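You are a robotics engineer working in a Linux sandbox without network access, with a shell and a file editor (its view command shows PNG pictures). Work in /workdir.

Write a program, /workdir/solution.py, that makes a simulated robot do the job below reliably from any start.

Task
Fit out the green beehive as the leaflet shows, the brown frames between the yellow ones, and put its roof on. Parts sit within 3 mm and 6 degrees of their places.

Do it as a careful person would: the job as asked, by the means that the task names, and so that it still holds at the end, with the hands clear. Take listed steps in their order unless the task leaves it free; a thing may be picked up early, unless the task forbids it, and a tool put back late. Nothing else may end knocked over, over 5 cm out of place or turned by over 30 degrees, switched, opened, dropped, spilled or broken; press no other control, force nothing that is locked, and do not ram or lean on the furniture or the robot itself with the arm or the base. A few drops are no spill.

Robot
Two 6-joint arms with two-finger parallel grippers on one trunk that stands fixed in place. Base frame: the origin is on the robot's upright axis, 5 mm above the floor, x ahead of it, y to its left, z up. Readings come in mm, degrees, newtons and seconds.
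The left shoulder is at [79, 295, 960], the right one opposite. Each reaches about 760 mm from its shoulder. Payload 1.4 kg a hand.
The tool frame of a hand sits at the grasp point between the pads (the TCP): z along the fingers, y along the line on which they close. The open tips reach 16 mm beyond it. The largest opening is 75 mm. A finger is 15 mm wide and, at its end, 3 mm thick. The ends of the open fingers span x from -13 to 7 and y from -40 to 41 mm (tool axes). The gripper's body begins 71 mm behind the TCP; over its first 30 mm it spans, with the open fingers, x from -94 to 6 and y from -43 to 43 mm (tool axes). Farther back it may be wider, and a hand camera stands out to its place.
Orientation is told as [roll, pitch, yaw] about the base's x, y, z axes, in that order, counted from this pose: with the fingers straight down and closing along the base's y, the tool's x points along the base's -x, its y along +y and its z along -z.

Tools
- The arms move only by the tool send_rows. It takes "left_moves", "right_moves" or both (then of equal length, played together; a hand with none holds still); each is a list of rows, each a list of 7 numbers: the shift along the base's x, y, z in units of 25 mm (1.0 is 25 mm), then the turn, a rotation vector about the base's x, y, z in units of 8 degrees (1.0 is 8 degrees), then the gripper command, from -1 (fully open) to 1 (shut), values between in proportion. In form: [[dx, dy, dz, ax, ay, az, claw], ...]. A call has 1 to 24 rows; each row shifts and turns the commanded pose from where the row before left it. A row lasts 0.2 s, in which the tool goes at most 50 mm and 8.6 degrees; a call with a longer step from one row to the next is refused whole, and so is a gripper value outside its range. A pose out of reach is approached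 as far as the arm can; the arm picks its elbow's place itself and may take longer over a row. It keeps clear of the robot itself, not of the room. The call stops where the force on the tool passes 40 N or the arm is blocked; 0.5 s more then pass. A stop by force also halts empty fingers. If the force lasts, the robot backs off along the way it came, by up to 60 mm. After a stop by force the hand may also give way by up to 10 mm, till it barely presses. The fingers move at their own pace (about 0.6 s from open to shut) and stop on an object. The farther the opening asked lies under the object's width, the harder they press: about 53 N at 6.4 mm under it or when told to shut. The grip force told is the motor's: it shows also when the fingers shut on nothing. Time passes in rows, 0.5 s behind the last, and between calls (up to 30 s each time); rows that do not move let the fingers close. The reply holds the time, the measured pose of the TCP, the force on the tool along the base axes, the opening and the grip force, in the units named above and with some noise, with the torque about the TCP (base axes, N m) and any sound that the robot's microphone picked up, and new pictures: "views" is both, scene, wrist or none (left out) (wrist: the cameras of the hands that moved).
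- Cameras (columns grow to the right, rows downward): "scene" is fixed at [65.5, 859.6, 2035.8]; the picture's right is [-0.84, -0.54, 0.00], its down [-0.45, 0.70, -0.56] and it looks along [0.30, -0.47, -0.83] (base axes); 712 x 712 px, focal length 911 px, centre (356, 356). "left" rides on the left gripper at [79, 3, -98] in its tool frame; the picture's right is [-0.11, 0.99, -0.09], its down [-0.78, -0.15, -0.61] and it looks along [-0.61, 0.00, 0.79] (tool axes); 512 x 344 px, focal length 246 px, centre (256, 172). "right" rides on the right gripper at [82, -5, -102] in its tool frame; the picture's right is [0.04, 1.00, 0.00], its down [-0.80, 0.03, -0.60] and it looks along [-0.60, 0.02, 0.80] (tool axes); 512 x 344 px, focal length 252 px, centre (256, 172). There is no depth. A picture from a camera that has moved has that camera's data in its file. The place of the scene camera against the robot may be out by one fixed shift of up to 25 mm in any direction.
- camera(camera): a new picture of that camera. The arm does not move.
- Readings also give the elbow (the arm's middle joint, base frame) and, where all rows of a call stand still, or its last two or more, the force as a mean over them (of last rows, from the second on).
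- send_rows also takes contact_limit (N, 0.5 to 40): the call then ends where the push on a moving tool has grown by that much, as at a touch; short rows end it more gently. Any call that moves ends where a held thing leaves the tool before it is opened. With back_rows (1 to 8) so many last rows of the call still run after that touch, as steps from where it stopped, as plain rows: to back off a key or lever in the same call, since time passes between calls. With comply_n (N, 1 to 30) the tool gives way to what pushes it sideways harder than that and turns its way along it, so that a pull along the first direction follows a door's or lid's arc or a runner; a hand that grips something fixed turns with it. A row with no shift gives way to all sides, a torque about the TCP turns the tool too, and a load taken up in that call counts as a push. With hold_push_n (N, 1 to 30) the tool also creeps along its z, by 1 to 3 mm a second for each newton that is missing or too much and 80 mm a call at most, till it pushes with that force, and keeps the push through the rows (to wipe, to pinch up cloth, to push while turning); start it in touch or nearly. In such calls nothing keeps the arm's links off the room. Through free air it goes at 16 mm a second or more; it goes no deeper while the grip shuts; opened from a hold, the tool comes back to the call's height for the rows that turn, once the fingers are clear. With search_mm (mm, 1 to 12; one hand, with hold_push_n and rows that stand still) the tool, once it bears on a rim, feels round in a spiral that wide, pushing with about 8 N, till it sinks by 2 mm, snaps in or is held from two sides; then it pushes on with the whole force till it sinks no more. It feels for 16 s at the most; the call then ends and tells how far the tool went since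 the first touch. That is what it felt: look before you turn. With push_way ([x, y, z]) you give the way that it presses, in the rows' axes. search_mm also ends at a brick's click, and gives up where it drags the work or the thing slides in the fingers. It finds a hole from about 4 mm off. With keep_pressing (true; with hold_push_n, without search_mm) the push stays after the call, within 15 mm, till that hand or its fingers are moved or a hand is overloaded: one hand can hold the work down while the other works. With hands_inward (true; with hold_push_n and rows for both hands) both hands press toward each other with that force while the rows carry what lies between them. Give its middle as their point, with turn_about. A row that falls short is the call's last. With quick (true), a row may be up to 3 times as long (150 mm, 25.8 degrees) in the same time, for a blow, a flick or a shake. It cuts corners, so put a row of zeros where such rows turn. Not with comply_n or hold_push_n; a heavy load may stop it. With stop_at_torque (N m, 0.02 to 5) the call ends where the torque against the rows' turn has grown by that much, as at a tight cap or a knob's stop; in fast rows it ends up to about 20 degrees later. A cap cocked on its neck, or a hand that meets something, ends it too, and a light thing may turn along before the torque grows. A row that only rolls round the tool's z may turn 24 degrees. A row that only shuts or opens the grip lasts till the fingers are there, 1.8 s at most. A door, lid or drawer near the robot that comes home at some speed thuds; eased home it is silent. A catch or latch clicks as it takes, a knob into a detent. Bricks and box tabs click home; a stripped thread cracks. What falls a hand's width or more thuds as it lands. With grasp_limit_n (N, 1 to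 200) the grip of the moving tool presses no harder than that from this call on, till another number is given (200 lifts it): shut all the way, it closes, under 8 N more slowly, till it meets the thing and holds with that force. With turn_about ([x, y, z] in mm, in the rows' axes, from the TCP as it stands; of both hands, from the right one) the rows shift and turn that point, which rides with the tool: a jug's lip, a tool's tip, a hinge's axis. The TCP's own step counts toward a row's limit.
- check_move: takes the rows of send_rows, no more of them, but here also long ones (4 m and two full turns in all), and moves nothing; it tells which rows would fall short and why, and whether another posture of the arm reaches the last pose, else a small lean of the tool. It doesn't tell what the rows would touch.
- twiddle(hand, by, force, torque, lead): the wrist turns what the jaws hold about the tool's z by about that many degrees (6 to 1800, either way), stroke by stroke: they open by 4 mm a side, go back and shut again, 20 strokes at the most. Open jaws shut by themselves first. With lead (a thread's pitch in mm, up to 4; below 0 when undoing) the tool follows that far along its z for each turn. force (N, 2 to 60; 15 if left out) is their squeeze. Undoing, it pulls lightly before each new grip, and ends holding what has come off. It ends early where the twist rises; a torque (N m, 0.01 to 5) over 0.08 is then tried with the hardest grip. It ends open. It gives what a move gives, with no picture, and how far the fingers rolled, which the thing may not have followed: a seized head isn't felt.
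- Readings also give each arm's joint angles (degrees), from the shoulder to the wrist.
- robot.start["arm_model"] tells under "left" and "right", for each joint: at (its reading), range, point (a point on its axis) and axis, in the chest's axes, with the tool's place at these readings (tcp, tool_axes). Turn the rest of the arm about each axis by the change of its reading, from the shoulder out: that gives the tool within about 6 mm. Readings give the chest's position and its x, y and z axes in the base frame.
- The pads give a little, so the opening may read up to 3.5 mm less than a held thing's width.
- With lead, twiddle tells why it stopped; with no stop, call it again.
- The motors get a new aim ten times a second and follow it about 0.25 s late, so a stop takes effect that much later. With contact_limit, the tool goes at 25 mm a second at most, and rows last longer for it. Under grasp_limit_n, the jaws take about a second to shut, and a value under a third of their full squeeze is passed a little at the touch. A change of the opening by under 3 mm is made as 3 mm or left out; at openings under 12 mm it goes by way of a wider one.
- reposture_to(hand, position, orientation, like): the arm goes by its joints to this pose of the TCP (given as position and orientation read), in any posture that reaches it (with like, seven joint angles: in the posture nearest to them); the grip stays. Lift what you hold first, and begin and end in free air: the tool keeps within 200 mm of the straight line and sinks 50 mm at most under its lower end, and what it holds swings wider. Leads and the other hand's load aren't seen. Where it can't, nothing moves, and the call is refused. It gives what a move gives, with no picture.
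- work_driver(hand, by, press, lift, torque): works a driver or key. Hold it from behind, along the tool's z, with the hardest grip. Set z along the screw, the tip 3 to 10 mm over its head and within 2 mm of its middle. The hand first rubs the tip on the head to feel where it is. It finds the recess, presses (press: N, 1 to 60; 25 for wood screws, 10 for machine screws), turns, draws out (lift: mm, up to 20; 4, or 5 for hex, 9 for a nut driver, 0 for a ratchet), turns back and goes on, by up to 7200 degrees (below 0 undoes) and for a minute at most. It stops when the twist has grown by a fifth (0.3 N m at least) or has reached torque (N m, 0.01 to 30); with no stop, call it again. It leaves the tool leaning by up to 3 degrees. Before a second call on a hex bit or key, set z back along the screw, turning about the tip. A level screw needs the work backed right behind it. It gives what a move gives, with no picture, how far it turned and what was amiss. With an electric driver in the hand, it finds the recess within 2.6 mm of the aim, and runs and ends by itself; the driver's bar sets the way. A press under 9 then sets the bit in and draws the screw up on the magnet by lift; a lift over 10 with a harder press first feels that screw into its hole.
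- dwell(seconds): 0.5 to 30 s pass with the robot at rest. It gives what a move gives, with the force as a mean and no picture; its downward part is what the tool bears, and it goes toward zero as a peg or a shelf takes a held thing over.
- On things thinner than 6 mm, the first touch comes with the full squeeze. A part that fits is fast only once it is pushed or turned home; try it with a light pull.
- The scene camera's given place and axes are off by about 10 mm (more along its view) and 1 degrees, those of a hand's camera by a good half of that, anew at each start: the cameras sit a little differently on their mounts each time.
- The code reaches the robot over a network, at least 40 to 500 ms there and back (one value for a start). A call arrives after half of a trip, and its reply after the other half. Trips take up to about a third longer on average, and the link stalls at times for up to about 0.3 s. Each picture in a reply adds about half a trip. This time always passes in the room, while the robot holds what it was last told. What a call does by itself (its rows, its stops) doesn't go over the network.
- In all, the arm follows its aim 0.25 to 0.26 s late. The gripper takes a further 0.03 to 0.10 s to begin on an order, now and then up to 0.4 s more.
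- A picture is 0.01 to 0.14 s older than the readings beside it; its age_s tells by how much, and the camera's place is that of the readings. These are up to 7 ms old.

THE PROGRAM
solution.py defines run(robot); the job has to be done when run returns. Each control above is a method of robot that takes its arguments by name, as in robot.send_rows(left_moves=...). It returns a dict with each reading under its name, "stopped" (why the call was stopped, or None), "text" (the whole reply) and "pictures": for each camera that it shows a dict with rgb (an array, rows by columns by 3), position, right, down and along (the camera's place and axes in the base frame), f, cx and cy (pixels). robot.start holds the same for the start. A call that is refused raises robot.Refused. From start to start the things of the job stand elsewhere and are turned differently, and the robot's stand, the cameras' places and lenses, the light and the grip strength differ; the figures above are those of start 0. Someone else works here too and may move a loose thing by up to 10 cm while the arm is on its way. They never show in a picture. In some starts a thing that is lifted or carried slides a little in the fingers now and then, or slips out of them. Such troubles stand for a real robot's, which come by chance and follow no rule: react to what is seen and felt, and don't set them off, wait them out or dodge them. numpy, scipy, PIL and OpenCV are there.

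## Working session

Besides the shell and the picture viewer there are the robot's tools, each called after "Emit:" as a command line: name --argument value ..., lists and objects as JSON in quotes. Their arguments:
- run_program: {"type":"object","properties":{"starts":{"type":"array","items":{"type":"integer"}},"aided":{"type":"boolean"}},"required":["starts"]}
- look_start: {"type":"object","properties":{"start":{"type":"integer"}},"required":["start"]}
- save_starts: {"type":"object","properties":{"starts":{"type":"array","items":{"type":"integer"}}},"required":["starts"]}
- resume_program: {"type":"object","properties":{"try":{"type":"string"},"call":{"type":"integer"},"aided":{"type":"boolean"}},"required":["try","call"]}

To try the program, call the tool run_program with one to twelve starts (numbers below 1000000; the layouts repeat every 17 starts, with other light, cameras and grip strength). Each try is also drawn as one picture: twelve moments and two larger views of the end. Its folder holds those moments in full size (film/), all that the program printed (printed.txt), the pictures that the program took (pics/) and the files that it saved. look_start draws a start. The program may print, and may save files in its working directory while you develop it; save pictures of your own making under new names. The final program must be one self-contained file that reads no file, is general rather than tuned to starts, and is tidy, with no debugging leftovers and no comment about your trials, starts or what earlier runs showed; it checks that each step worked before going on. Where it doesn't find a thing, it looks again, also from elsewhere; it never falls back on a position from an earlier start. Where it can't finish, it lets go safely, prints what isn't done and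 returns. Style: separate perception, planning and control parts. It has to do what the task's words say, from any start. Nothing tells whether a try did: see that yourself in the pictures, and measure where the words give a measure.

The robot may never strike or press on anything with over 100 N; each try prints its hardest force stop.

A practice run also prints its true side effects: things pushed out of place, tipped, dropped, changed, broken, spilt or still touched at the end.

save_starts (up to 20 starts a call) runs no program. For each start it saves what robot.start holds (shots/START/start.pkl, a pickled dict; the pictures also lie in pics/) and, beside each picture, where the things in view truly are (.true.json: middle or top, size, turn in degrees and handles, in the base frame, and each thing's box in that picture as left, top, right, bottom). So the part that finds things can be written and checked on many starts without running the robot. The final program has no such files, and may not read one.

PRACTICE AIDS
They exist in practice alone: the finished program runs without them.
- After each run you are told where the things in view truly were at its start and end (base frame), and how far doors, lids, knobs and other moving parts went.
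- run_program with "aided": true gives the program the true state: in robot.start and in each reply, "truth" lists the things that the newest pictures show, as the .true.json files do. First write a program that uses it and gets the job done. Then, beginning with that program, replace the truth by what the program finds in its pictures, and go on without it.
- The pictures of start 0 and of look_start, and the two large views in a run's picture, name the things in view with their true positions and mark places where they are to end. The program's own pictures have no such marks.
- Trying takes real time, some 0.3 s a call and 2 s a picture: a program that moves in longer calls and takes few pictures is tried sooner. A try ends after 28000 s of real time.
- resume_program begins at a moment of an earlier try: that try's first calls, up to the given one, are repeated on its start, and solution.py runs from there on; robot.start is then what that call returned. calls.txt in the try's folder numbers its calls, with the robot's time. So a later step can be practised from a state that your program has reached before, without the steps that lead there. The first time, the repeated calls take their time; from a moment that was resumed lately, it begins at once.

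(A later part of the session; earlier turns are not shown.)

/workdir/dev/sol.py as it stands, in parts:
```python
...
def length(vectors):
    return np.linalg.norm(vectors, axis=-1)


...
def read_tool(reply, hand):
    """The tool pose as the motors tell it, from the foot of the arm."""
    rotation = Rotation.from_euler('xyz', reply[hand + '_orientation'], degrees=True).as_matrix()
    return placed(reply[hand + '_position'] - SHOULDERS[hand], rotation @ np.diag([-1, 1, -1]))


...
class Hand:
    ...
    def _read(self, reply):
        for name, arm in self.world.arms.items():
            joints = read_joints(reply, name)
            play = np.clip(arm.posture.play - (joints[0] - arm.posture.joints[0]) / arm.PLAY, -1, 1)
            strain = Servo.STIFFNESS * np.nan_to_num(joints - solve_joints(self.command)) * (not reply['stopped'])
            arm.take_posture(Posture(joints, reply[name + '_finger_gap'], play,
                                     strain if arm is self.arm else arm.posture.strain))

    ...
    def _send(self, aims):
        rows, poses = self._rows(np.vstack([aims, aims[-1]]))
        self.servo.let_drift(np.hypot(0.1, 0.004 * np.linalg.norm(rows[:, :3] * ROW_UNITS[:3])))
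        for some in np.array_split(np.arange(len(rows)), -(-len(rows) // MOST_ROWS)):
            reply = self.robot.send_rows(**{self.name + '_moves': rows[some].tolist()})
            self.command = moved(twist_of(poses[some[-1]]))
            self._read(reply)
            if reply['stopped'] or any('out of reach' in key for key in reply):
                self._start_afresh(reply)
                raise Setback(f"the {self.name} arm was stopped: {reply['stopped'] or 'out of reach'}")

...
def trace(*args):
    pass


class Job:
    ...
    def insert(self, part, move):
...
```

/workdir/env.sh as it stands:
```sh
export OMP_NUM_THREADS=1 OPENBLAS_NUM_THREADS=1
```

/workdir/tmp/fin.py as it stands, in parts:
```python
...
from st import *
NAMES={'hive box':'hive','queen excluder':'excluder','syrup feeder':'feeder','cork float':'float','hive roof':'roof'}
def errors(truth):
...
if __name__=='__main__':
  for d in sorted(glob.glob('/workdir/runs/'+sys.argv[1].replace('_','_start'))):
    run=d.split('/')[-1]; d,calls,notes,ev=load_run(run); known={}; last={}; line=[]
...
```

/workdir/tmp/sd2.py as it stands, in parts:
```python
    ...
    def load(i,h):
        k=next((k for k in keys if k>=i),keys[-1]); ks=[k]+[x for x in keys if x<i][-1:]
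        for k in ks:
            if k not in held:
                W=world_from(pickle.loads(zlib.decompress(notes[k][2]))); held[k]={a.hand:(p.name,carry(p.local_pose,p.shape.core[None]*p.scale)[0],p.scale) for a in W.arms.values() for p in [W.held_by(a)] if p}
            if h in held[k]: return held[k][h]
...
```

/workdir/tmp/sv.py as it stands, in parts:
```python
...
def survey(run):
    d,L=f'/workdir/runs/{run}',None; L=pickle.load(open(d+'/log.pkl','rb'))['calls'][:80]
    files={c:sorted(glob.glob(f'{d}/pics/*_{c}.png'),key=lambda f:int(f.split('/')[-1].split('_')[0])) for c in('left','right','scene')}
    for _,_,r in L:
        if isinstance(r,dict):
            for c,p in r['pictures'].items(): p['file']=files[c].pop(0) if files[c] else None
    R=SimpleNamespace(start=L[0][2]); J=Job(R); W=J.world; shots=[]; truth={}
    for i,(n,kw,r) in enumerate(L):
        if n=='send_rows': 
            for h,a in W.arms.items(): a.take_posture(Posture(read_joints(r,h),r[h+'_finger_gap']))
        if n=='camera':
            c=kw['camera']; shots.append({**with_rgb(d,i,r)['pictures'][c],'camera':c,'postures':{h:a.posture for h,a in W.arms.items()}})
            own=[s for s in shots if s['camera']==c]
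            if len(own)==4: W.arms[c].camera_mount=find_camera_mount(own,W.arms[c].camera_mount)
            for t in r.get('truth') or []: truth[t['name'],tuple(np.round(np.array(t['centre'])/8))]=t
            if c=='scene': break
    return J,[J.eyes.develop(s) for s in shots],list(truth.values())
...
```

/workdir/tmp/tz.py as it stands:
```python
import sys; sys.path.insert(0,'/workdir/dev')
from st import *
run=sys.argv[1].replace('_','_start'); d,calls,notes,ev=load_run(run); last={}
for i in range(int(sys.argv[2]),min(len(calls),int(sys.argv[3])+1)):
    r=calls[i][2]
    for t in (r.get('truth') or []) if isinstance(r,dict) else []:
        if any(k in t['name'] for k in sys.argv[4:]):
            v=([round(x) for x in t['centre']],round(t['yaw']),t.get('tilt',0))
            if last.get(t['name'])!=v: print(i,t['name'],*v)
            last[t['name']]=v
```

```bash
cd /workdir; . ./env.sh; sed -n '/^def hive_solids/,/^def rack_solids/p' src/b_shapes.py; grep -n "^FRONT\|^RIM\|^ENTRANCE" src/b_shapes.py; grep -A3 -h "haul'" runs/01[4589]_start*/trace.txt | grep -v "^--" | grep -B2 hauled | cut -c1-120 | head -40; python dev/st.py 1.5 019_71:55 019_69:55
```

```text
def hive_solids():
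    solids = [slab(245.2, 140, (0, 14.1), 'green')]
    spacers = [(-105, -100), (-79.8, -66.1), (-45.8, -32.1), (-11.7, 2.2), (22.2, 33.1), (47.5, 69.2),
               (89.5, 105.5)]
    for side in BOTH_WAYS:
        def pair(a, b, middle=0.0):
            return middle + side * a, middle + side * b
        solids += [box((-122.6, 122.6), pair(63.3, 70), (0, RIM), 'green'),
                   box(pair(116.1, 122.6), (-70, 70), (0, RIM), 'green'),
                   box((-116.1, 116.1), pair(54.1, 63.3), (14.1, LEDGE), 'liner'),
                   box(pair(106.8, 116.1), (-63.3, 63.3), (14.1, 134.9), 'liner'),
                   box(pair(29.3, 42.2, ENTRANCE_X), (FRONT, FRONT - 32.3), (1.4, 7.2), 'metal'),
                   box(pair(35.8, 42.2, ENTRANCE_X), (FRONT, FRONT - 32.3), (7.2, 14.2), 'metal'),
                   box(pair(29.3, 42.2, ENTRANCE_X), (FRONT, FRONT - 28.1), (14.2, 17.1), 'metal')]
        solids += [box(xs, pair(54.1, 63.3), (LEDGE, 125.7), 'metal') for xs in spacers]
        for x in (ENTRANCE_X, VENT_X):
            solids += [box(pair(20.95, 25.1, x), (FRONT, FRONT - 5.55), (21.2, 59.2), 'metal'),
                       box(pair(16.1, 25.1, x), (FRONT - 5.55, FRONT - 8.2), (21.2, 55.4), 'metal')]
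    for x in (ENTRANCE_X, VENT_X):
        solids += [box((x - 25.1, x + 25.1), (FRONT, FRONT - 8.2), (18.4, 21.2), 'metal'),
                   box((x - 13, x + 13), (FRONT, FRONT - 0.2), (23.2, 41.5), 'black')]
    return solids


def rack_solids():
145:FRONT, RIM, LEDGE = -70.0, 142.5, 119.0
146:ENTRANCE_X, VENT_X = -50.2, 55.4
497 MOVE ('hive', 'r24 w7 [29.5 -70.4 142.4]', 1.7, 'haul') cpu 144 sim 1037 wall 1419
510    before grasp [-1.9 -2.5 2.6 0.6 -0.0 -0.4] gap 28.4 hive:69/361
518 hauled [-5.3  4.1  0.   0.  -0.   0. ]
--
43 MOVE ('hive', 'l28 w7 [-5.1 -67.6 136.9]', 1.7, 'haul') cpu 34 sim 83 wall 192
55    before grasp [-1.0 0.4 1.3 0.1 0.1 -0.2] gap 28.9 hive:72/438
64 hauled [-4.9  3.1  0.  -0.   0.   0.7]
--
43 MOVE ('hive', 'r40 w7 [-4.9 -65.6 138.7]', 4.9, 'haul') cpu 51 sim 85 wall 267
58    before grasp [0.4 0.1 -0.1 0.3 -0.1 0.6] gap 28.8 hive:82/247
67 hauled [ 6.5  4.8  0.   0.  -0.  -1.1]
```

View /workdir/tmp/a.png

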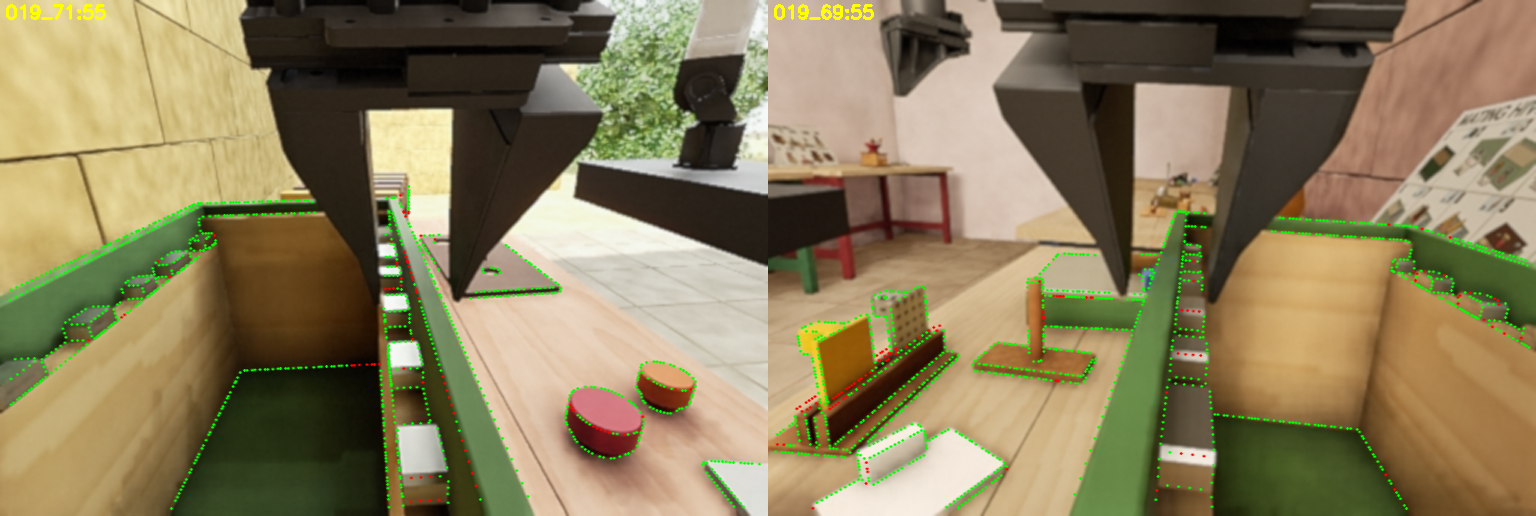

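```bash
cd /workdir; . ./env.sh; tmp/t 019_69 950 1110 150; python tmp/tz.py 019_69 940 1155 'cell plug' | head -20; tmp/t 019_70 700 900 150;  python tmp/tz.py 019_70 690 1246 'bung' 'crown'
```

```text
952 home 5 [-1.1 0.5 1.2] [-1.4 2.1 -0.2] max 2.3 hive:85/207,85/126 feed :74/32,54/14
955 home 5 [-0.9 0.4 0.8] [-1.3 2.7 -0.4] max 2.2 hive:84/156,85/112 feed :65/32,56/12
960 examine 0.76/69 0.77/75
960 SEATED feed bung [0.1 -0.5 -0.1 -0.0 -0.3 -0.0] hive:82/135,85/104 crown:72/88,79/102
960 MOVE ('cell plug', 'l36 w31 [0.0 0.0 19.6]', 4.5, 'seat')
972 before grasp [-0.2 0.0 0.1 -0.4 -0.4 0.2] gap 53.3 cell :66/50
975 lifted [2.2 -0.2 -0.8 0.2 -1.5 -0.1] gap 31.0 cell :73/34
977 HEARD/STOPPED thud stopped in row 11 (left hand): the held thing left the tool; the commanded pose is now the measured one
978 SETBACK the left arm was stopped: stopped in row 11 (left hand): the held thing left the tool; the commanded pose is now the measured one
988 sought cell plug 0.01/69 False [ 379. -235. 17.]
1000 sought cell plug 0.06/128 True [410. 27. 8.]
1000 MOVE ('cell plug', 'l36 w31 [0.0 0.0 19.6]', 4.5, 'seat')
1008 shifted? cell plug 2 False [0. 0. 0.]
1013 shifted? cell plug 2 False [0. 0. 0.]
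1014 before grasp [-0.0 0.1 0.1 -0.1 -0.6 -0.5] gap 47.3 cell :51/33
1017 lifted [2.0 1.1 -14.2 2.0 7.3 -1.7] gap 31.2 cell :56/35
1023 lookout [ 12. 6. 116. 10. 29. -28.]
1030 hover 8.7 aim [0. 0.] [-0.8 1.6 15.0] [0.3 0.3 0.5] max 15.1 hive:83/92,84/201 cell :52/35,15/7
1034 lined [-0.2 0.1] [0.0 0.6 13.2] [-0.0 0.2 -0.1] max 13.3 
1038 stroke [0.7 1.3 12.9] [-0.2 0.1 -0.1] max 13.0 hive:83/95,85/200 cell :50/34,17/9
1041 home 5 [1.3 4.0 12.9] [2.4 -0.7 -0.3] max 13.8 hive:82/95,84/198 cell :55/32,21/10
1044 home 10 [1.6 4.4 12.5] [4.1 -1.4 -0.6] max 14.1 hive:82/98,84/195 cell :48/31,12/8
1049 SETBACK the cell plug is not where it was
1057 sought cell plug 0.22/9 False [595. 35. 175.]
1057 MOVE ('cell plug', 'l43 w32 [-5.1 10.8 10.8]', 15.3, 'table')
1072 shifted? cell plug 2 False [0. 0. 0.]
1072 MOVE ('cell plug', 'l40 w31 [0.0 0.0 19.6]', 4.4, 'seat')
1079 shifted? cell plug 2 False [0. 0. 0.]
1082 shifted? cell plug 2 False [0. 0. 0.]
1082 SETBACK the cell plug is not where it was
1082 MOVE ('cell plug', 'r48 w31 [-0.0 0.0 19.6]', 5.3, 'seat')
1093 shifted? cell plug 2 False [0. 0. 0.]
1096 shifted? cell plug 2 False [0. 0. 0.]
1099 shifted? cell plug 2 False [0. 0. 0.]
1101 before grasp [-0.7 -0.5 1.0 0.9 -0.5 -0.3] gap 54.0 cell :41/44
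1104 SETBACK the cell plug is not between the fingers
1104 MOVE ('cell plug', 'r48 w31 [-0.0 0.0 19.6]', 5.3, 'seat')
1109 shifted? cell plug 2 False [0. 0. 0.]
940 cell plug [418, -129, 752] -93 0
973 cell plug [419, -129, 752] -93 0
974 cell plug [419, -129, 790] -93 0
977 cell plug [410, 26, 752] 102 180
1015 cell plug [410, 25, 752] 102 180
1016 cell plug [409, 26, 789] 102 180
1019 cell plug [503, -31, 930] 106 166
1022 cell plug [602, 29, 915] 137 175
1023 cell plug [602, 29, 915] 136 175
1028 cell plug [604, 27, 903] 136 175
1031 cell plug [602, 26, 901] 136 176
1032 cell plug [602, 27, 901] 136 176
1033 cell plug [604, 25, 903] 136 176
1034 cell plug [603, 26, 901] 136 176
1036 cell plug [604, 26, 901] 136 176
1039 cell plug [607, 25, 901] 136 174
1042 cell plug [607, 24, 901] 135 172
1045 cell plug [607, 25, 901] 138 171
1046 cell plug [607, 24, 902] 135 170
1049 cell plug [606, 25, 913] 135 171
703 examine 0.55/74 0.63/84
703 sought float 0.63/84 True [ 528. -222. 98.]
703 SEATED float [-1.7 1.1 0.0 -0.1 0.2 -0.2] hive:81/402,84/307,81/343 feede:58/106,69/30,78/90
703 MOVE ('crown board', 'r-36 w16 [0.0 0.0 21.0]', 0.9, 'seat')
715 before grasp [-0.7 0.4 -0.2 -0.1 -0.1 -0.2] gap 39.0 crown:76/188
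717 HEARD/STOPPED None stopped in row 6 (right hand): the held thing left the tool; the commanded pose is now the measured one
718 SETBACK the right arm was stopped: stopped in row 6 (right hand): the held thing left the tool; the commanded pose is now the measured one
725 sought crown board 0.86/414 True [ 288. -412. 14.]
725 MOVE ('crown board', 'r-36 w16 [0.0 0.0 21.0]', 1.9, 'seat')
736 before grasp [-0.5 -0.0 0.0 0.2 -0.2 -0.2] gap 38.1 crown:76/190
739 lifted [-0.9 -0.0 -0.1 0.2 -0.3 -0.1] gap 17.0 crown:84/180
745 lookout [ -14. 29. 77. 46. -54. -104.]
753 hover 8.2 aim [0. 0.] [0.3 -1.6 14.8] [-0.5 -0.3 -0.1] max 15.9 hive:81/88,84/115 crown:74/140,75/76
762 lined [-0.3 2. ] [-0.3 2.0 14.9] [0.8 0.0 -0.1] max 15.9 
766 stroke [-0.5 3.7 7.1] [1.8 -0.2 -0.1] max 9.6 hive:83/148,81/158 crown:81/180,80/81
769 hover 8.2 aim [ 0.1 -0.4] [-0.5 0.7 16.3] [0.7 -0.1 0.3] max 17.4 hive:86/59,84/115 crown:84/175,76/96
770 lined [ 0.3 -0.1] [0.3 -0.2 15.4] [0.2 -0.4 -0.0] max 16.6 
773 stroke [0.3 -0.2 2.6] [0.4 -0.4 0.0] max 3.9 hive:89/134,82/187 crown:81/112,73/92
776 home None [0.1 0.5 1.2] [0.5 -0.2 -0.0] max 2.2 hive:83/172,82/158 crown:84/179,73/64
781 examine 0.82/263 0.83/204
781 SEATED crown board [0.5 0.4 0.2 0.1 0.0 -0.1] hive:78/128,82/148
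781 MOVE ('feed bung', 'r-24 w42 [-0.0 0.0 20.4]', 2.1, 'seat')
796 before grasp [-0.5 -0.4 0.6 0.2 0.3 0.7] gap 63.8 feed :75/64
799 lifted [-0.4 -0.1 0.8 0.0 -0.4 -0.0] gap 41.9 feed :82/42
805 lookout [-36. 14. 98. 8. -18. 14.]
813 hover 9.0 aim [0. 0.] [0.3 0.2 12.6] [0.1 -0.0 -0.0] max 12.6 hive:86/158,82/181 feed :72/34,58/4
816 lined [-0.3 -0.2] [-0.5 0.2 12.3] [0.0 0.2 0.2] max 12.4 
819 stroke [0.2 -0.7 4.0] [-1.1 -0.5 0.2] max 4.6 hive:86/168,83/186 feed :70/35,-
822 home 5 [0.5 0.2 -0.2] [-1.1 -0.6 0.2] max 0.3 hive:85/171,84/181 feed :70/39,61/5
825 home 5 [0.8 0.3 -0.2] [-0.7 -0.8 0.0] max 0.2 hive:85/176,83/186 feed :72/37,-
830 examine 0.74/78 0.76/80
830 SEATED feed bung [-0.2 -0.7 0.0 -0.1 -0.2 -0.0] hive:85/157,84/188 crown:81/55,61/98
830 MOVE ('cell plug', 'r-36 w33 [0.0 0.0 20.4]', 2.5, 'seat')
843 before grasp [0.5 -0.5 0.3 0.1 0.1 -0.1] gap 54.1 cell :71/48
846 lifted [0.5 0.1 0.0 0.0 0.3 0.0] gap 32.2 cell :82/31
852 lookout [-45. -19. 141. -6. 15. 100.]
860 hover 9.0 aim [0. 0.] [-0.7 -0.5 9.9] [-0.3 -0.3 0.4] max 10.1 hive:84/143,84/151 cell :64/30,-
864 lined [-0.2 0.3] [-0.8 0.8 14.3] [0.7 0.3 -0.1] max 14.6 
868 stroke [0.2 0.2 7.9] [0.3 -0.5 -0.1] max 8.1 hive:83/144,84/149 cell :61/30,-
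871 home 5 [0.8 1.5 -0.8] [4.8 -2.0 -0.2] max 1.0 hive:75/157,83/144 cell :73/38,-
874 home 5 [1.3 0.9 -1.6] [5.4 -2.0 -0.6] max 0.4 hive:78/149,83/145 cell :75/33,-
879 examine 0.67/46 0.64/55
879 SEATED cell plug [0.2 -0.6 0.2 0.2 0.1 -0.0] hive:83/158,82/166 crown:81/108,67/16
887 MOVE ('roof', 'l28 w17 [0.0 0.0 56.4]', 9.5, 'table')
690 crown board [291, -411, 747] -95 0
690 feed bung [366, -142, 747] -109 0
716 crown board [290, -411, 747] -95 0
738 crown board [291, -412, 787] -95 0
741 crown board [559, -235, 971] -106 8
744 crown board [545, -135, 917] -101 0
751 crown board [543, -135, 907] -101 1
754 crown board [544, -135, 907] -100 0
756 crown board [546, -135, 907] -100 0
757 crown board [543, -135, 905] -100 0
759 crown board [544, -135, 906] -100 0
760 crown board [544, -135, 907] -100 0
762 crown board [547, -135, 908] -100 1
763 crown board [548, -135, 900] -100 2
764 crown board [548, -135, 900] -101 2
767 crown board [545, -134, 909] -100 1
770 crown board [545, -135, 908] -100 0
771 crown board [545, -135, 895] -100 0
774 crown board [545, -135, 894] -100 0
777 crown board [545, -135, 893] -100 0
797 feed bung [365, -142, 747] -110 0
798 feed bung [365, -142, 787] -110 0
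801 feed bung [531, -136, 978] -82 19
804 feed bung [561, -224, 922] -76 1
811 feed bung [562, -225, 904] -76 2
813 feed bung [562, -225, 904] -76 1
816 feed bung [562, -224, 904] -76 1
817 crown board [545, -135, 893] -101 0
817 feed bung [561, -225, 896] -76 1
820 feed bung [561, -225, 892] -76 1
827 feed bung [561, -225, 891] -76 0
866 feed bung [562, -224, 891] -76 0
868 crown board [545, -135, 893] -100 0
869 feed bung [561, -225, 901] -108 141
871 crown board [545, -135, 893] -101 0
871 feed bung [561, -225, 901] -108 142
872 crown board [544, -135, 893] -100 0
872 feed bung [560, -225, 901] -107 145
873 feed bung [561, -225, 901] -107 145
875 crown board [545, -135, 893] -100 0
875 feed bung [561, -224, 901] -106 146
974 feed bung [558, -219, 901] -100 180
1077 feed bung [558, -220, 901] -100 180
1191 feed bung [558, -219, 901] -100 180
```

```bash
cd /workdir; . ./env.sh; for r in 62 63 65 72 75 76 77; do echo "== $r"; a=$(grep -m1 "MOVE ('feed bung'" runs/019_start$r/trace.txt | cut -d' ' -f1); b=$(grep -m1 "MOVE ('roof'" runs/019_start$r/trace.txt | cut -d' ' -f1); tmp/t 019_$r $a $b 75 | grep -v "lookout\|before\|lifted\|hover\|examine"; done
```

```text
== 62
1037 sought crown board 0.79/334 True [589. -91. 156.]
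1037 SEATED crown board [0.7 0.6 0.2 0.2 0.0 -0.1] hive:83/167,80/153,83/23
1037 MOVE ('feed bung', 'r32 w41 [0.0 0.0 20.0]', 3.1, 'seat')
1069 lined [-0.1 0.6] [-0.3 1.3 15.1] [0.2 0.2 -0.1] max 15.2 
1073 stroke [-0.1 1.2 4.6] [-0.8 -0.1 -0.2] max 4.9 hive:81/129,83/148 feed
1076 home 5 [0.2 0.2 2.2] [-0.6 0.2 -0.8] max 2.6 hive:82/129,83/144 feed :
1079 home 10 [0.2 0.9 0.8] [-0.1 0.4 -1.4] max 0.9 hive:65/184,82/179 feed 
1082 home 5 [-0.1 1.4 0.2] [0.4 0.4 -1.5] max 0.5 hive:74/170,77/191 feed :
1087 SEATED feed bung [0.1 0.4 0.2 -0.3 0.3 0.0] hive:84/158,84/168 crown:7
1087 MOVE ('cell plug', 'r36 w32 [0.0 0.0 20.0]', 3.7, 'seat')
1120 lined [-0.1 -0. ] [-0.5 0.5 14.2] [0.2 0.7 -0.0] max 14.5 
1124 stroke [-0.1 0.0 1.0] [-0.6 0.2 -0.0] max 1.2 hive:84/228,81/142 cell 
1127 home 5 [-0.8 0.4 1.7] [0.2 0.3 -0.2] max 1.8 hive:83/222,80/149 cell :
1130 home 10 [-1.1 0.8 4.5] [1.0 1.0 -0.4] max 4.9 hive:80/220,81/149 cell 
1133 home 16 [-0.9 -0.6 0.6] [1.8 1.6 -0.4] max 1.4 hive:84/227,81/148 cell
1136 home 5 [-1.2 1.0 0.5] [2.7 2.3 -0.3] max 1.7 hive:82/197,81/158 cell :
1141 SEATED cell plug [0.2 -0.7 0.0 -0.8 -0.1 -0.0] hive:83/204,81/159 crow
1150 MOVE ('roof', 'l32 w17 [0.0 0.0 55.4]', 20.5, 'table')
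== 63
934 SEATED crown board [-0.4 -0.8 0.1 0.0 0.0 0.0] hive:79/104,88/180
934 MOVE ('feed bung', 'l40 w41 [0.0 0.0 19.8]', 4.4, 'seat')
965 shifted? hive 3 True [-0. -0. 0.]
969 shifted? hive 3 True [-0. 0. 0.]
974 lined [ 0.1 -0.1] [0.4 0.2 12.4] [-0.2 0.1 0.2] max 12.4 
978 shifted? hive 3 True [ 0. -0. 0.]
978 stroke [-0.3 -0.5 4.4] [-0.5 0.4 0.4] max 4.7 hive:87/109,24/167 feed :
982 shifted? hive 3 True [ 3. -0. 0.]
982 home 5 [0.3 -1.5 0.7] [-0.2 -0.5 0.2] max 0.9 hive:84/111,22/162 feed :
985 home 5 [1.8 1.0 0.3] [-0.2 -0.6 0.1] max 0.5 hive:67/114,76/160 feed :6
990 SEATED feed bung [0.7 1.4 -0.4 0.4 -0.0 0.0] hive:73/104,81/154 crown:6
990 MOVE ('cell plug', 'l-28 w32 [0.0 0.0 19.8]', 1.8, 'seat')
1002 shifted? cell plug 2 False [0. 0. 0.]
1005 shifted? cell plug 2 False [0. 0. 0.]
1032 lined [1. 0.5] [1.3 1.2 13.8] [-0.1 -0.3 0.9] max 14.0 
1035 stroke [0.7 -0.1 2.1] [-1.3 0.3 0.9] max 2.6 hive:77/159,85/124 cell :
1038 home 5 [1.2 0.4 2.1] [-0.9 -0.5 0.1] max 2.4 hive:77/159,85/122 cell :
1041 home 10 [0.7 0.2 2.1] [-0.7 -1.1 -0.2] max 2.7 hive:79/158,85/125 cell
1044 home 16 [0.5 0.0 2.2] [-0.6 -1.4 -0.3] max 2.8 hive:74/156,84/136 cell
1047 home 22 [-0.0 0.2 2.1] [-0.5 -2.1 -0.2] max 2.9 hive:83/135,86/139 cel
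1050 home 27 [-0.0 0.0 1.9] [-0.9 -2.8 -0.3] max 3.1 hive:86/126,85/159 cel
1053 home 5 [0.2 0.4 2.0] [-0.7 -3.6 -0.3] max 3.4 hive:87/129,85/157 cell 
1056 home 10 [0.1 0.4 2.1] [-0.9 -4.2 -0.2] max 3.8 hive:86/132,85/156 cell
1059 home 16 [-0.0 0.2 2.1] [-0.9 -4.7 -0.3] max 4.0 hive:86/132,85/157 cel
1064 SEATED cell plug [-0.8 -0.6 0.2 -0.0 0.3 0.0] hive:83/126,86/158 crown
1074 MOVE ('roof', 'l40 w17 [0.0 0.0 54.8]', 1.7, 'seat')
== 65
767 SEATED crown board [0.2 0.1 0.1 0.0 0.0 -0.1] hive:87/145,78/180
767 MOVE ('feed bung', 'r-36 w38 [0.0 0.0 18.6]', 3.1, 'seat')
802 lined [ 0.3 -0.1] [0.3 0.3 11.0] [0.1 -0.8 -0.1] max 11.4 
805 stroke [-0.2 -0.4 4.0] [-0.6 -0.7 0.0] max 4.4 hive:87/139,86/81 feed :
808 home 5 [-0.4 0.9 2.7] [-0.0 0.0 0.0] max 2.7 hive:87/134,86/101 feed :7
811 home 10 [-0.3 1.0 2.3] [0.5 0.9 0.0] max 2.6 hive:87/133,85/142 feed :7
814 home 16 [-0.1 0.4 1.6] [1.1 1.9 0.0] max 2.4 hive:87/133,86/140 feed :7
817 home 5 [0.0 0.8 1.6] [1.7 2.6 -0.1] max 2.7 hive:87/133,85/140 feed :75
822 SEATED feed bung [-0.3 -0.3 -0.2 0.1 0.1 -0.0] hive:87/116,83/159 crown
822 MOVE ('cell plug', 'r32 w30 [0.0 0.0 18.6]', 4.1, 'seat')
854 shifted? rack 3 True [7. 0. 0.]
861 lined [-0.2 0.5] [-0.4 1.0 11.8] [-0.3 0.1 -0.3] max 11.9 
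864 stroke [-0.0 -0.1 4.7] [-0.7 0.0 -0.3] max 5.0 hive:85/242,84/176 cell 
867 home 5 [-0.8 0.9 1.2] [-0.0 0.2 -0.3] max 1.3 hive:85/245,85/163 cell :
870 home 5 [-0.8 0.8 2.0] [0.5 0.3 -0.3] max 2.1 hive:84/253,83/154 cell :7
873 home 10 [-0.8 0.8 1.9] [1.2 0.5 -0.3] max 2.2 hive:87/264,84/152 cell :
876 home 16 [-0.9 1.0 2.7] [1.6 0.6 -0.3] max 3.2 hive:86/266,83/148 cell :
880 home 22 [-0.6 0.8 1.4] [2.2 0.7 -0.4] max 2.1 hive:86/258,85/144 cell :
885 SEATED cell plug [-0.1 1.2 -0.1 -0.6 -0.4 -0.0] hive:85/241,86/176 crow
903 sought cell plug 0.51/78 True [550. -20. 148.]
903 SEATED cell plug [0.5 -1.3 4.9 -25.7 -17.9 -8.2] hive:84/146,86/168,85/
903 SETBACK the cell plug does not sit right
903 MOVE ('cell plug', 'l36 w30 [0.0 0.0 18.6]', 6.5, 'seat')
938 lined [-0.2 -0.4] [0.2 0.1 12.5] [1.7 -2.5 0.1] max 13.6 
942 stroke [1.0 0.2 6.7] [1.4 -2.5 -0.1] max 7.7 hive:83/342,84/178 cell :5
945 home 5 [0.6 0.6 3.8] [2.0 -3.0 -0.9] max 5.2 hive:82/363,83/180 cell :6
948 home 10 [0.3 -0.2 1.6] [2.7 -3.5 -1.4] max 3.2 hive:84/366,84/182 cell 
951 home 5 [0.4 -0.2 0.7] [3.2 -3.8 -1.6] max 2.6 hive:83/370,84/190 cell :
956 SEATED cell plug [-0.4 0.2 0.3 -1.1 -1.2 -0.0] hive:83/310,83/192 crown
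974 sought cell plug 0.82/73 True [549. -18. 143.]
974 SEATED cell plug [-0.5 0.0 0.2 -0.2 -0.9 -0.0] hive:87/161,79/284,77/20
974 MOVE ('roof', 'l64 w16 [-14.6 0.0 51.3]', 5.1, 'seat')
== 72
1063 SEATED crown board [-0.2 0.1 0.5 0.1 0.0 -0.2] hive:87/92,84/235
1063 MOVE ('feed bung', 'r36 w40 [0.0 0.0 19.3]', 4.3, 'seat')
1094 lined [ 0.1 -0.3] [0.1 0.2 12.0] [0.0 0.2 -0.4] max 12.1 
1098 stroke [0.0 1.1 6.7] [2.9 0.3 -0.8] max 7.8 hive:71/108,85/206 feed :7
1101 home 5 [-0.3 1.2 3.3] [3.9 0.3 -1.4] max 4.8 hive:78/77,85/204 feed :7
1104 home 10 [0.1 0.7 1.4] [4.4 0.2 -2.1] max 3.1 hive:73/80,84/216 feed :7
1107 home 5 [0.4 0.6 1.3] [4.9 0.1 -2.7] max 3.1 hive:78/76,84/249 feed :78
1112 SEATED feed bung [-0.2 -0.5 0.7 -2.1 0.2 -0.0] hive:78/162,84/284 crow
1112 MOVE ('cell plug', 'r32 w31 [0.0 0.0 19.3]', 3.6, 'seat')
1147 lined [-0.2 -0.3] [-0.3 0.2 12.1] [0.0 0.3 -0.3] max 12.1 
1150 stroke [0.1 1.1 4.0] [3.5 0.6 -0.4] max 5.1 hive:85/190,84/191 cell :7
1153 home 5 [0.3 1.5 0.7] [4.0 0.4 -0.8] max 1.9 hive:84/184,83/193 cell :7
1156 home 5 [0.2 0.7 1.0] [4.4 0.3 -0.8] max 2.3 hive:86/187,82/194 cell :7
1161 SEATED cell plug [-0.2 0.1 -0.1 0.5 -0.0 0.0] hive:81/261,83/216 crown
1172 MOVE ('roof', 'l52 w16 [0.0 0.0 53.3]', 2.7, 'seat')
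== 75
762 sought excluder 0.00/0 True [553. -79. 77.]
762 SEATED excluder [0.0 0.0 0.0 -0.0 -0.0 0.0] hive:82/214,87/192,86/221
762 MOVE ('feed bung', 'r32 w41 [0.0 0.0 19.9]', 3.3, 'seat')
798 lined [ 0. -0.3] [-0.2 0.1 12.6] [-0.3 -0.2 0.2] max 12.7 
802 stroke [-0.4 0.1 0.8] [-1.5 -0.6 0.1] max 1.5 hive:81/158,76/102 feed :
805 home 5 [-0.9 0.5 1.2] [-0.9 -0.3 0.1] max 1.6 hive:82/156,76/99 feed :7
808 home 5 [-0.7 0.8 0.5] [-0.2 -0.0 0.1] max 0.6 hive:82/163,76/98 feed :7
813 SEATED feed bung [0.0 -0.3 -0.0 -0.4 -0.1 0.0] hive:82/234,75/97 crown:
813 MOVE ('cell plug', 'l36 w32 [0.0 0.0 19.9]', 3.9, 'seat')
849 lined [-0.2 -0.1] [0.0 0.4 13.8] [0.1 -0.0 0.2] max 13.9 
853 stroke [0.5 0.4 8.7] [-0.6 0.2 0.0] max 8.9 hive:85/299,86/154 cell :70
856 home 5 [0.3 0.3 1.3] [-0.3 -0.0 -0.2] max 1.4 hive:85/307,86/157 cell :
859 home 5 [0.6 0.5 1.0] [0.2 -0.4 -0.2] max 1.2 hive:85/300,86/156 cell :7
864 SEATED cell plug [-0.3 0.0 0.0 -0.4 -0.1 -0.0] hive:83/267,86/171 crown
873 MOVE ('roof', 'l28 w17 [0.0 0.0 54.9]', 12.0, 'table')
== 76
710 sought excluder 0.00/0 True [ 561. -106. 79.]
710 SEATED excluder [-0.0 -0.0 0.0 -0.0 0.0 0.0] hive:83/184,88/166,88/182
710 MOVE ('feed bung', 'r28 w42 [0.0 0.0 20.3]', 2.5, 'seat')
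741 lined [-0.3 0.2] [-0.6 0.5 12.8] [-0.2 0.5 0.3] max 13.1 
744 stroke [0.3 -0.2 3.3] [-1.1 -0.0 0.3] max 3.8 hive:85/176,83/76 feed :7
747 home 5 [-0.5 1.1 0.8] [-0.9 0.3 0.3] max 1.3 hive:86/174,83/76 feed :76
750 home 5 [-0.6 0.4 1.4] [-0.7 0.5 0.4] max 1.8 hive:86/165,83/76 feed :78
755 SEATED feed bung [3.2 -1.6 4.1 -5.8 -21.9 -5.7] hive:78/206,81/76 crown
764 sought feed bung 0.82/131 True [ 582. -152. 161.]
764 SEATED feed bung [3.4 -0.6 4.3 -2.5 -21.8 6.5] hive:86/126,83/100,84/19
764 SETBACK the feed bung does not sit right
764 MOVE ('feed bung', 'r28 w42 [0.0 0.0 20.3]', 3.7, 'seat')
787 lined [ 0.1 -0.4] [-0.2 0.0 13.2] [-0.3 0.4 -0.1] max 13.4 
790 stroke [-0.1 0.4 3.9] [-1.0 -0.0 -0.1] max 4.4 hive:86/187,83/163 feed 
793 home 5 [0.5 0.1 1.0] [-0.7 0.3 -0.4] max 1.4 hive:85/189,84/157 feed :7
796 home 5 [0.4 0.3 1.0] [-0.4 0.5 -0.6] max 1.3 hive:85/186,84/156 feed :7
801 SEATED feed bung [-0.2 0.1 -0.0 0.0 -0.3 0.0] hive:84/216,82/156 crown:
801 MOVE ('cell plug', 'r40 w33 [0.0 0.0 20.3]', 3.8, 'seat')
832 lined [-0.2 0.3] [-0.5 0.6 13.2] [0.1 -0.2 -0.1] max 13.3 
836 stroke [0.4 -0.3 8.5] [-0.3 -1.1 -0.1] max 8.9 hive:84/194,81/172 cell 
839 home 5 [-0.8 0.7 3.8] [2.4 1.9 -0.8] max 5.1 hive:83/198,80/172 cell :7
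842 home 10 [-0.3 0.2 2.0] [2.8 2.4 -1.3] max 3.5 hive:83/181,79/170 cell :
845 home 5 [-0.3 0.5 1.3] [3.1 3.0 -1.7] max 3.0 hive:85/167,80/171 cell :7
850 SEATED cell plug [0.2 -0.0 0.9 -1.1 -1.1 0.0] hive:85/210,79/177 crown:
861 MOVE ('roof', 'l28 w17 [0.0 0.0 56.2]', 11.2, 'table')
== 77
757 SEATED crown board [-0.6 0.6 0.1 0.2 0.1 -0.1] hive:80/155,84/180
757 MOVE ('feed bung', 'r28 w41 [0.0 0.0 20.0]', 2.8, 'seat')
798 lined [-0.9 1.4] [-1.1 2.0 14.6] [0.0 0.2 -0.2] max 14.7 
801 stroke [-0.6 0.7 2.1] [-1.6 -0.3 -0.3] max 2.7 hive:72/230,83/201 feed 
804 home 5 [-0.9 1.1 0.7] [-1.4 -0.2 -0.7] max 1.3 hive:69/175,84/203 feed 
807 home 5 [-0.9 0.6 1.5] [-1.2 0.2 -0.8] max 2.1 hive:72/187,83/202 feed :
809 HEARD/STOPPED thud None
812 SEATED feed bung [-0.8 0.3 0.5 -0.1 -0.3 0.0] hive:84/267,79/183 crown:
823 sought feed bung 0.19/105 False [ 588. -190. 154.]
835 sought feed bung 0.24/184 False [ 588. -191. 154.]
835 SEATED feed bung [-0.6 0.1 0.2 -0.1 -0.3 0.0] hive:79/131,83/193,83/248
835 MOVE ('cell plug', 'r36 w32 [0.0 0.0 20.0]', 3.5, 'seat')
870 lined [0.2 0.2] [-0.1 0.6 13.8] [-0.3 0.7 -0.0] max 14.0 
874 stroke [-0.2 0.8 8.2] [-0.6 0.4 -0.1] max 8.5 hive:84/219,83/165 cell :
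877 home 5 [-0.6 0.1 1.7] [-0.0 1.0 -0.3] max 2.1 hive:85/226,84/163 cell :
880 home 10 [-0.5 0.1 0.7] [0.4 1.1 -0.6] max 1.2 hive:86/226,84/164 cell :
883 home 5 [-0.6 0.3 0.8] [0.4 1.2 -1.1] max 1.3 hive:85/224,84/164 cell :7
888 SEATED cell plug [0.1 -0.0 0.2 -0.1 -0.1 0.0] hive:86/198,83/165 crown:
898 MOVE ('roof', 'l24 w17 [0.0 0.0 55.1]', 9.9, 'table')
```

```bash
cd /workdir; . ./env.sh; cat > tmp/rl.py <<'E'
# releases of bung / plug: arm jump on opening, true pose before and after
import sys; sys.path.insert(0,'/workdir/tmp')
from fin import *
np.set_printoptions(precision=1,suppress=True,linewidth=200)
for d in sorted(glob.glob('/workdir/runs/'+sys.argv[1].replace('_','_start'))):
    run=d.split('/')[-1]; calls=pickle.load(open(d+'/log.pkl','rb'))['calls']; prev=''
    for l in open(d+'/trace.txt'):
        if 'SEATED feed bung' in l or 'SEATED cell plug' in l:
            if 'sought' in prev: continue
            n=int(l.split()[0]); k=11 if 'bung' in l else 12
            S=[i for i in range(n-12,n+1) if calls[i][0]=='send_rows']; h=list(calls[S[-1]][1])[0].split('_')[0]; g=[calls[i][2][h+'_finger_gap'] for i in S]
            j=next((j for j in range(len(S)-1,0,-1) if g[j]>g[j-1]+3),None)
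            if j is None: continue
            P=lambda i:np.array(calls[i][2][h+'_position']); R=read_tool(calls[S[j]][2],h)[:3,:3]
            def tr(rng):
                for i in rng:
                    t=calls[i][2].get('truth')
                    if t and any(x['name']=='hive box' for x in t) and k in errors(t): e=errors(t); return e[k][[0,1,2,4]],e.get(10,np.zeros(5))[[2,4]]
                return None,None
            b=tr(range(S[j]-1,S[j]-8,-1)); a=tr(range(n,S[j],-1))
            print(run[:3],run[9:],l.split()[3],'relax',P(S[j-1])-P(S[j-2]),'open',P(S[j])-P(S[j-1]),'y %.1f'%((P(S[j])-P(S[j-1]))@R[:,1]),'before',*b,'after',a[0],'POP' if a[0] is None or length(a[0])>6 else '')
        if 'examine' not in l: prev=l
E
python tmp/rl.py '01[4589]_??'
```

```text
014 37 bung relax [ 0.7 -1.1 -0.2] open [ 0.1 -0.1  0. ] y -0.1 before [-1.8  1.   1.1  2. ] [0.4 0. ] after [-1.8  1.   1.1  0. ] 
014 37 plug relax [0.  0.2 0.1] open [0.4 0.1 0.3] y 0.3 before [-0.8  1.6  2.2  1. ] [0.4 0. ] after [0.2 1.6 1.2 0. ] 
015 52 bung relax [-0.3 -0.8 -0.8] open [ 0.1  0.5 -0.2] y 0.5 before [ 0.9 -0.5  0.9  1. ] [0.2 0. ] after [ 0.9 -0.5 -0.1  0. ] 
015 52 plug relax [ 0.3 -0.1  0.5] open [-0.1  0.3 -2.3] y 0.2 before [ 1.4 -0.1  7.   3. ] [0.2 0. ] after [ 1.4 -0.1  7.   3. ] POP
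015 53 bung relax [0.2 0.6 0.7] open [-0.1  0.3 -0.1] y 0.3 before [-0.2  1.3  1.8  1. ] [1.1 0. ] after [-0.2  1.3  0.8  0. ] 
015 53 plug relax [0.  0.  0.7] open [0.  0.1 0.1] y 0.1 before [-1.1  0.2  2.9  2. ] [1.1 0. ] after [-1.  -0.7  0.9  0. ] 
015 54 bung relax [-1.2  0.2  0.5] open [0.1 0.3 2.8] y 0.2 before [-0.8  1.   3.1  0. ] [0.4 0. ] after [-0.8  1.   1.1  0. ] 
015 54 plug relax [ 0.  -0.5 -0.5] open [0.1 0.1 0. ] y 0.1 before [-2.8  1.6  7.2  3. ] [4.4 2. ] after [-2.8  0.6  7.2  2. ] POP
015 55 bung relax [ 0.4 -1.5 -1.1] open [ 0.1 -0.1  0.3] y -0.1 before [ 0.5 -0.8  1.4  2. ] [0.8 0. ] after [ 0.5 -0.8  1.4  0. ] 
015 55 plug relax [ 0.8 -0.2  0.4] open [ 0.7 -0.2 -0.2] y -0.6 before [0.1 0.1 1.5 2. ] [0.8 0. ] after [-1.2 -0.5  1.5  0. ] 
015 58 bung relax [-0.6  0.9 -0.3] open [-0.1  0.6 -0.1] y -0.2 before [-0.2 -0.9  4.9  5. ] [0.3 0. ] after [-1.2 -1.  -0.1  0. ] 
015 58 plug relax [-0.2  0.   1.4] open [ 3.4 -0.7  6.8] y 1.7 before [-0.9  1.   3.1  2. ] [0.3 0. ] after [0.3 0.1 0.1 0. ] 
015 59 bung relax [-0.2 -0.8 -0.6] open [ 0.3 -0.4  0.2] y 0.0 before [ 0.4 -0.1  2.8  3. ] [0.1 0. ] after [ 0.4 -0.1 -0.2  0. ] 
015 59 bung relax [ 0.2 -0.8  0.3] open [ 0.5 -0.4 -0.6] y -0.1 before [ 0.4 -0.1  0.8  1. ] [0.1 0. ] after [ 0.4 -0.1 -0.2  0. ] 
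015 59 plug relax [-0.7  0.6 -0.4] open [-0.7  0.9 -0.9] y 1.1 before [ 0.3 -0.2  0.9  1. ] [0.1 0. ] after [ 0.3 -0.2  0.9  1. ] 
015 61 bung relax [ 0.1 -0.5 -0.5] open [ 0.6 -0.5  1.4] y -0.6 before [-1.1  1.5  0.4  1. ] [-0.2  0. ] after [-1.4  2.4  0.4  0. ] 
015 61 plug relax [-0.6 -1.1 -0.3] open [ 0.2 -0.2  0.5] y 0.0 before [ 0.1 -1.3  7.5  6. ] [-0.2  0. ] after [ 0.1 -1.3  7.5  6. ] POP
018 63 bung relax [ 0.3  0.7 -1. ] open [ 0.5 -0.5  0.4] y -0.2 before [0.2 0.7 0.3 1. ] [-0.4  0. ] after [0.2 0.7 0.3 0. ] 
018 65 bung relax [-0.5  0.  -1. ] open [0.  0.3 0. ] y -0.0 before [-1.2  1.4  3.1  9. ] [0.5 0. ] after [-0.9  4.4  8.1 57. ] POP
018 65 plug relax [-0.9  0.6 -0.7] open [ 0.  -0.1  0.1] y -0.1 before [-1.   0.2  1.2  2. ] [0.5 0. ] after [-1.   0.2  1.2  0. ] 
018 66 bung relax [-0.3 -0.9 -0.5] open [ 0.8 -0.2  0.5] y -0.4 before [-0.7 -1.   0.8  1. ] [0.3 0. ] after [-0.7 -1.  -0.2  0. ] 
018 66 plug relax [-0.1 -0.1 -0.5] open [ 0.2 -0.3 -0.2] y -0.4 before [-0.2 -1.1  0.8  1. ] [0.3 0. ] after [-0.2 -1.1 -0.2  0. ] 
018 67 bung relax [-0.3 -0.5 -0.2] open [ 0.1 -0.6  0. ] y -0.5 before [-1.  -0.1  1.5  1. ] [-0.  0.] after [-1.  -0.1  1.5  1. ] 
018 67 plug relax [-0.1 -0.4 -0.3] open [-0.2 -0.4  0. ] y -0.4 before [-1.7 -1.1  0.5  1. ] [-0.  0.] after [-1.7 -1.1  0.5  0. ] 
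018 71 bung relax [0.5 0.3 1.7] open [-0.5  0.  -0.4] y 0.2 before [ 0.1 -0.4  3.1  2. ] [0.4 0. ] after [-0.2 -1.3  1.1  0. ] 
019 62 bung relax [-0.7  0.4  0.2] open [0.9 0.8 3.9] y 0.7 before [0.1 0.2 2.3 1. ] [1.7 0. ] after [1.1 0.3 1.3 1. ] 
019 62 plug relax [-0.5  0.2  1. ] open [-0.2  0.8  0. ] y 0.8 before [-0.2  1.9  1.4  1. ] [0.7 0. ] after [-0.2  1.9  1.4  0. ] 
019 63 bung relax [-0.3  0.4  0.7] open [0.2 0.2 0. ] y 0.3 before [1.5 1.4 0.3 1. ] [-0.4  0. ] after [1.5 1.4 0.3 0. ] 
019 63 plug relax [-0.2  0.6 -0.6] open [1.2 0.3 2.2] y -1.2 before [ 0.9 -0.2  2.4  6. ] [0.6 0. ] after [ 0.9 -0.2  2.4  6. ] POP
019 65 bung relax [0.4 0.1 2.6] open [ 0.  -0.2  0. ] y 0.0 before [0.7 0.2 4.1 4. ] [0.5 0. ] after [-0.3  0.3  1.1  0. ] 
019 65 plug relax [-0.5  0.7 -0.5] open [-0.5  0.6  0. ] y 0.8 before [-0.9  1.2  2.2  0. ] [0.5 0. ] after [ 2.  -1.1  5.2 32. ] POP
019 65 plug relax [ 0.1  0.2 -0.4] open [0.2 0.1 0. ] y 0.2 before [ 1.  -1.   2.2  3. ] [0.5 0. ] after [ 1.  -1.   2.2  3. ] 
019 69 bung relax [-0.4  0.3  0.4] open [-0.2  0.4  0.1] y -0.3 before [ 0.6 -1.2  0.9  3. ] [0.2 0. ] after [ 0.6 -1.2 -0.1  0. ] 
019 70 bung relax [-0.2  0.  -0.4] open [0.  0.1 0.2] y -0.1 before [ 1.6 -0.9  1.8  1. ] [1.1 0. ] after [ 1.6 -0.9  0.8  0. ] 
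019 70 plug relax [-0.1  0.7 -0.3] open [-0.2  0.3  0. ] y -0.1 before [ 0.  -0.5  1.9  1. ] [1.1 0. ] after [ 0.  -0.5  1.9  1. ] 
019 72 bung relax [ 0.1  0.5 -0.1] open [-0.2  0.5  0. ] y 0.5 before [0.8 0.2 2.4 4. ] [0.8 0. ] after [0.8 0.2 2.4 4. ] 
019 72 plug relax [-0.4  0.4 -0.2] open [-0.2  0.1  0.1] y 0.2 before [ 0.6 -1.2  1.5  3. ] [0.8 0. ] after [ 0.6 -1.2  1.5  0. ] 
019 75 bung relax [-0.1  0.4 -0.1] open [0.  0.5 0.2] y 0.5 before [-0.4  1.1  0.9  2. ] [0.3 0. ] after [-0.4  1.1 -0.1  0. ] 
019 75 plug relax [-0.7  0.2 -0.3] open [-0.2  0.   1.6] y -0.1 before [0.1 1.1 1.1 2. ] [0.3 0. ] after [0.1 1.1 0.1 0. ] 
019 76 bung relax [-0.1  0.5  1.8] open [0.  0.5 2.6] y 0.5 before [-0.3 -1.4  3.8  2. ] [0.1 0. ] after [-3.   1.   4.8 23. ] POP
019 76 bung relax [-0.2  0.1 -0.8] open [0.6 0.5 2.3] y 0.4 before [ 0.4 -0.1  0.8  2. ] [0.1 0. ] after [ 0.4 -0.1 -0.2  0. ] 
019 76 plug relax [-0.5  1.1  1. ] open [-0.7  0.7 -1.1] y 0.9 before [0.  0.7 0.9 2. ] [0.1 0. ] after [0.  0.7 0.9 2. ] 
019 77 bung relax [-0.4  0.5  2.8] open [0.9 0.9 3.4] y 0.8 before [-0.5  1.5  5.6  3. ] [1. 0.] after [-115.1   84.3 -140.4    0. ] POP
019 77 plug relax [-0.8  1.  -0.5] open [0.5 0.7 1.8] y 0.5 before [ 1.2 -0.8  1.7  1. ] [1. 0.] after [ 1.2 -0.8  1.7  1. ] 
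```

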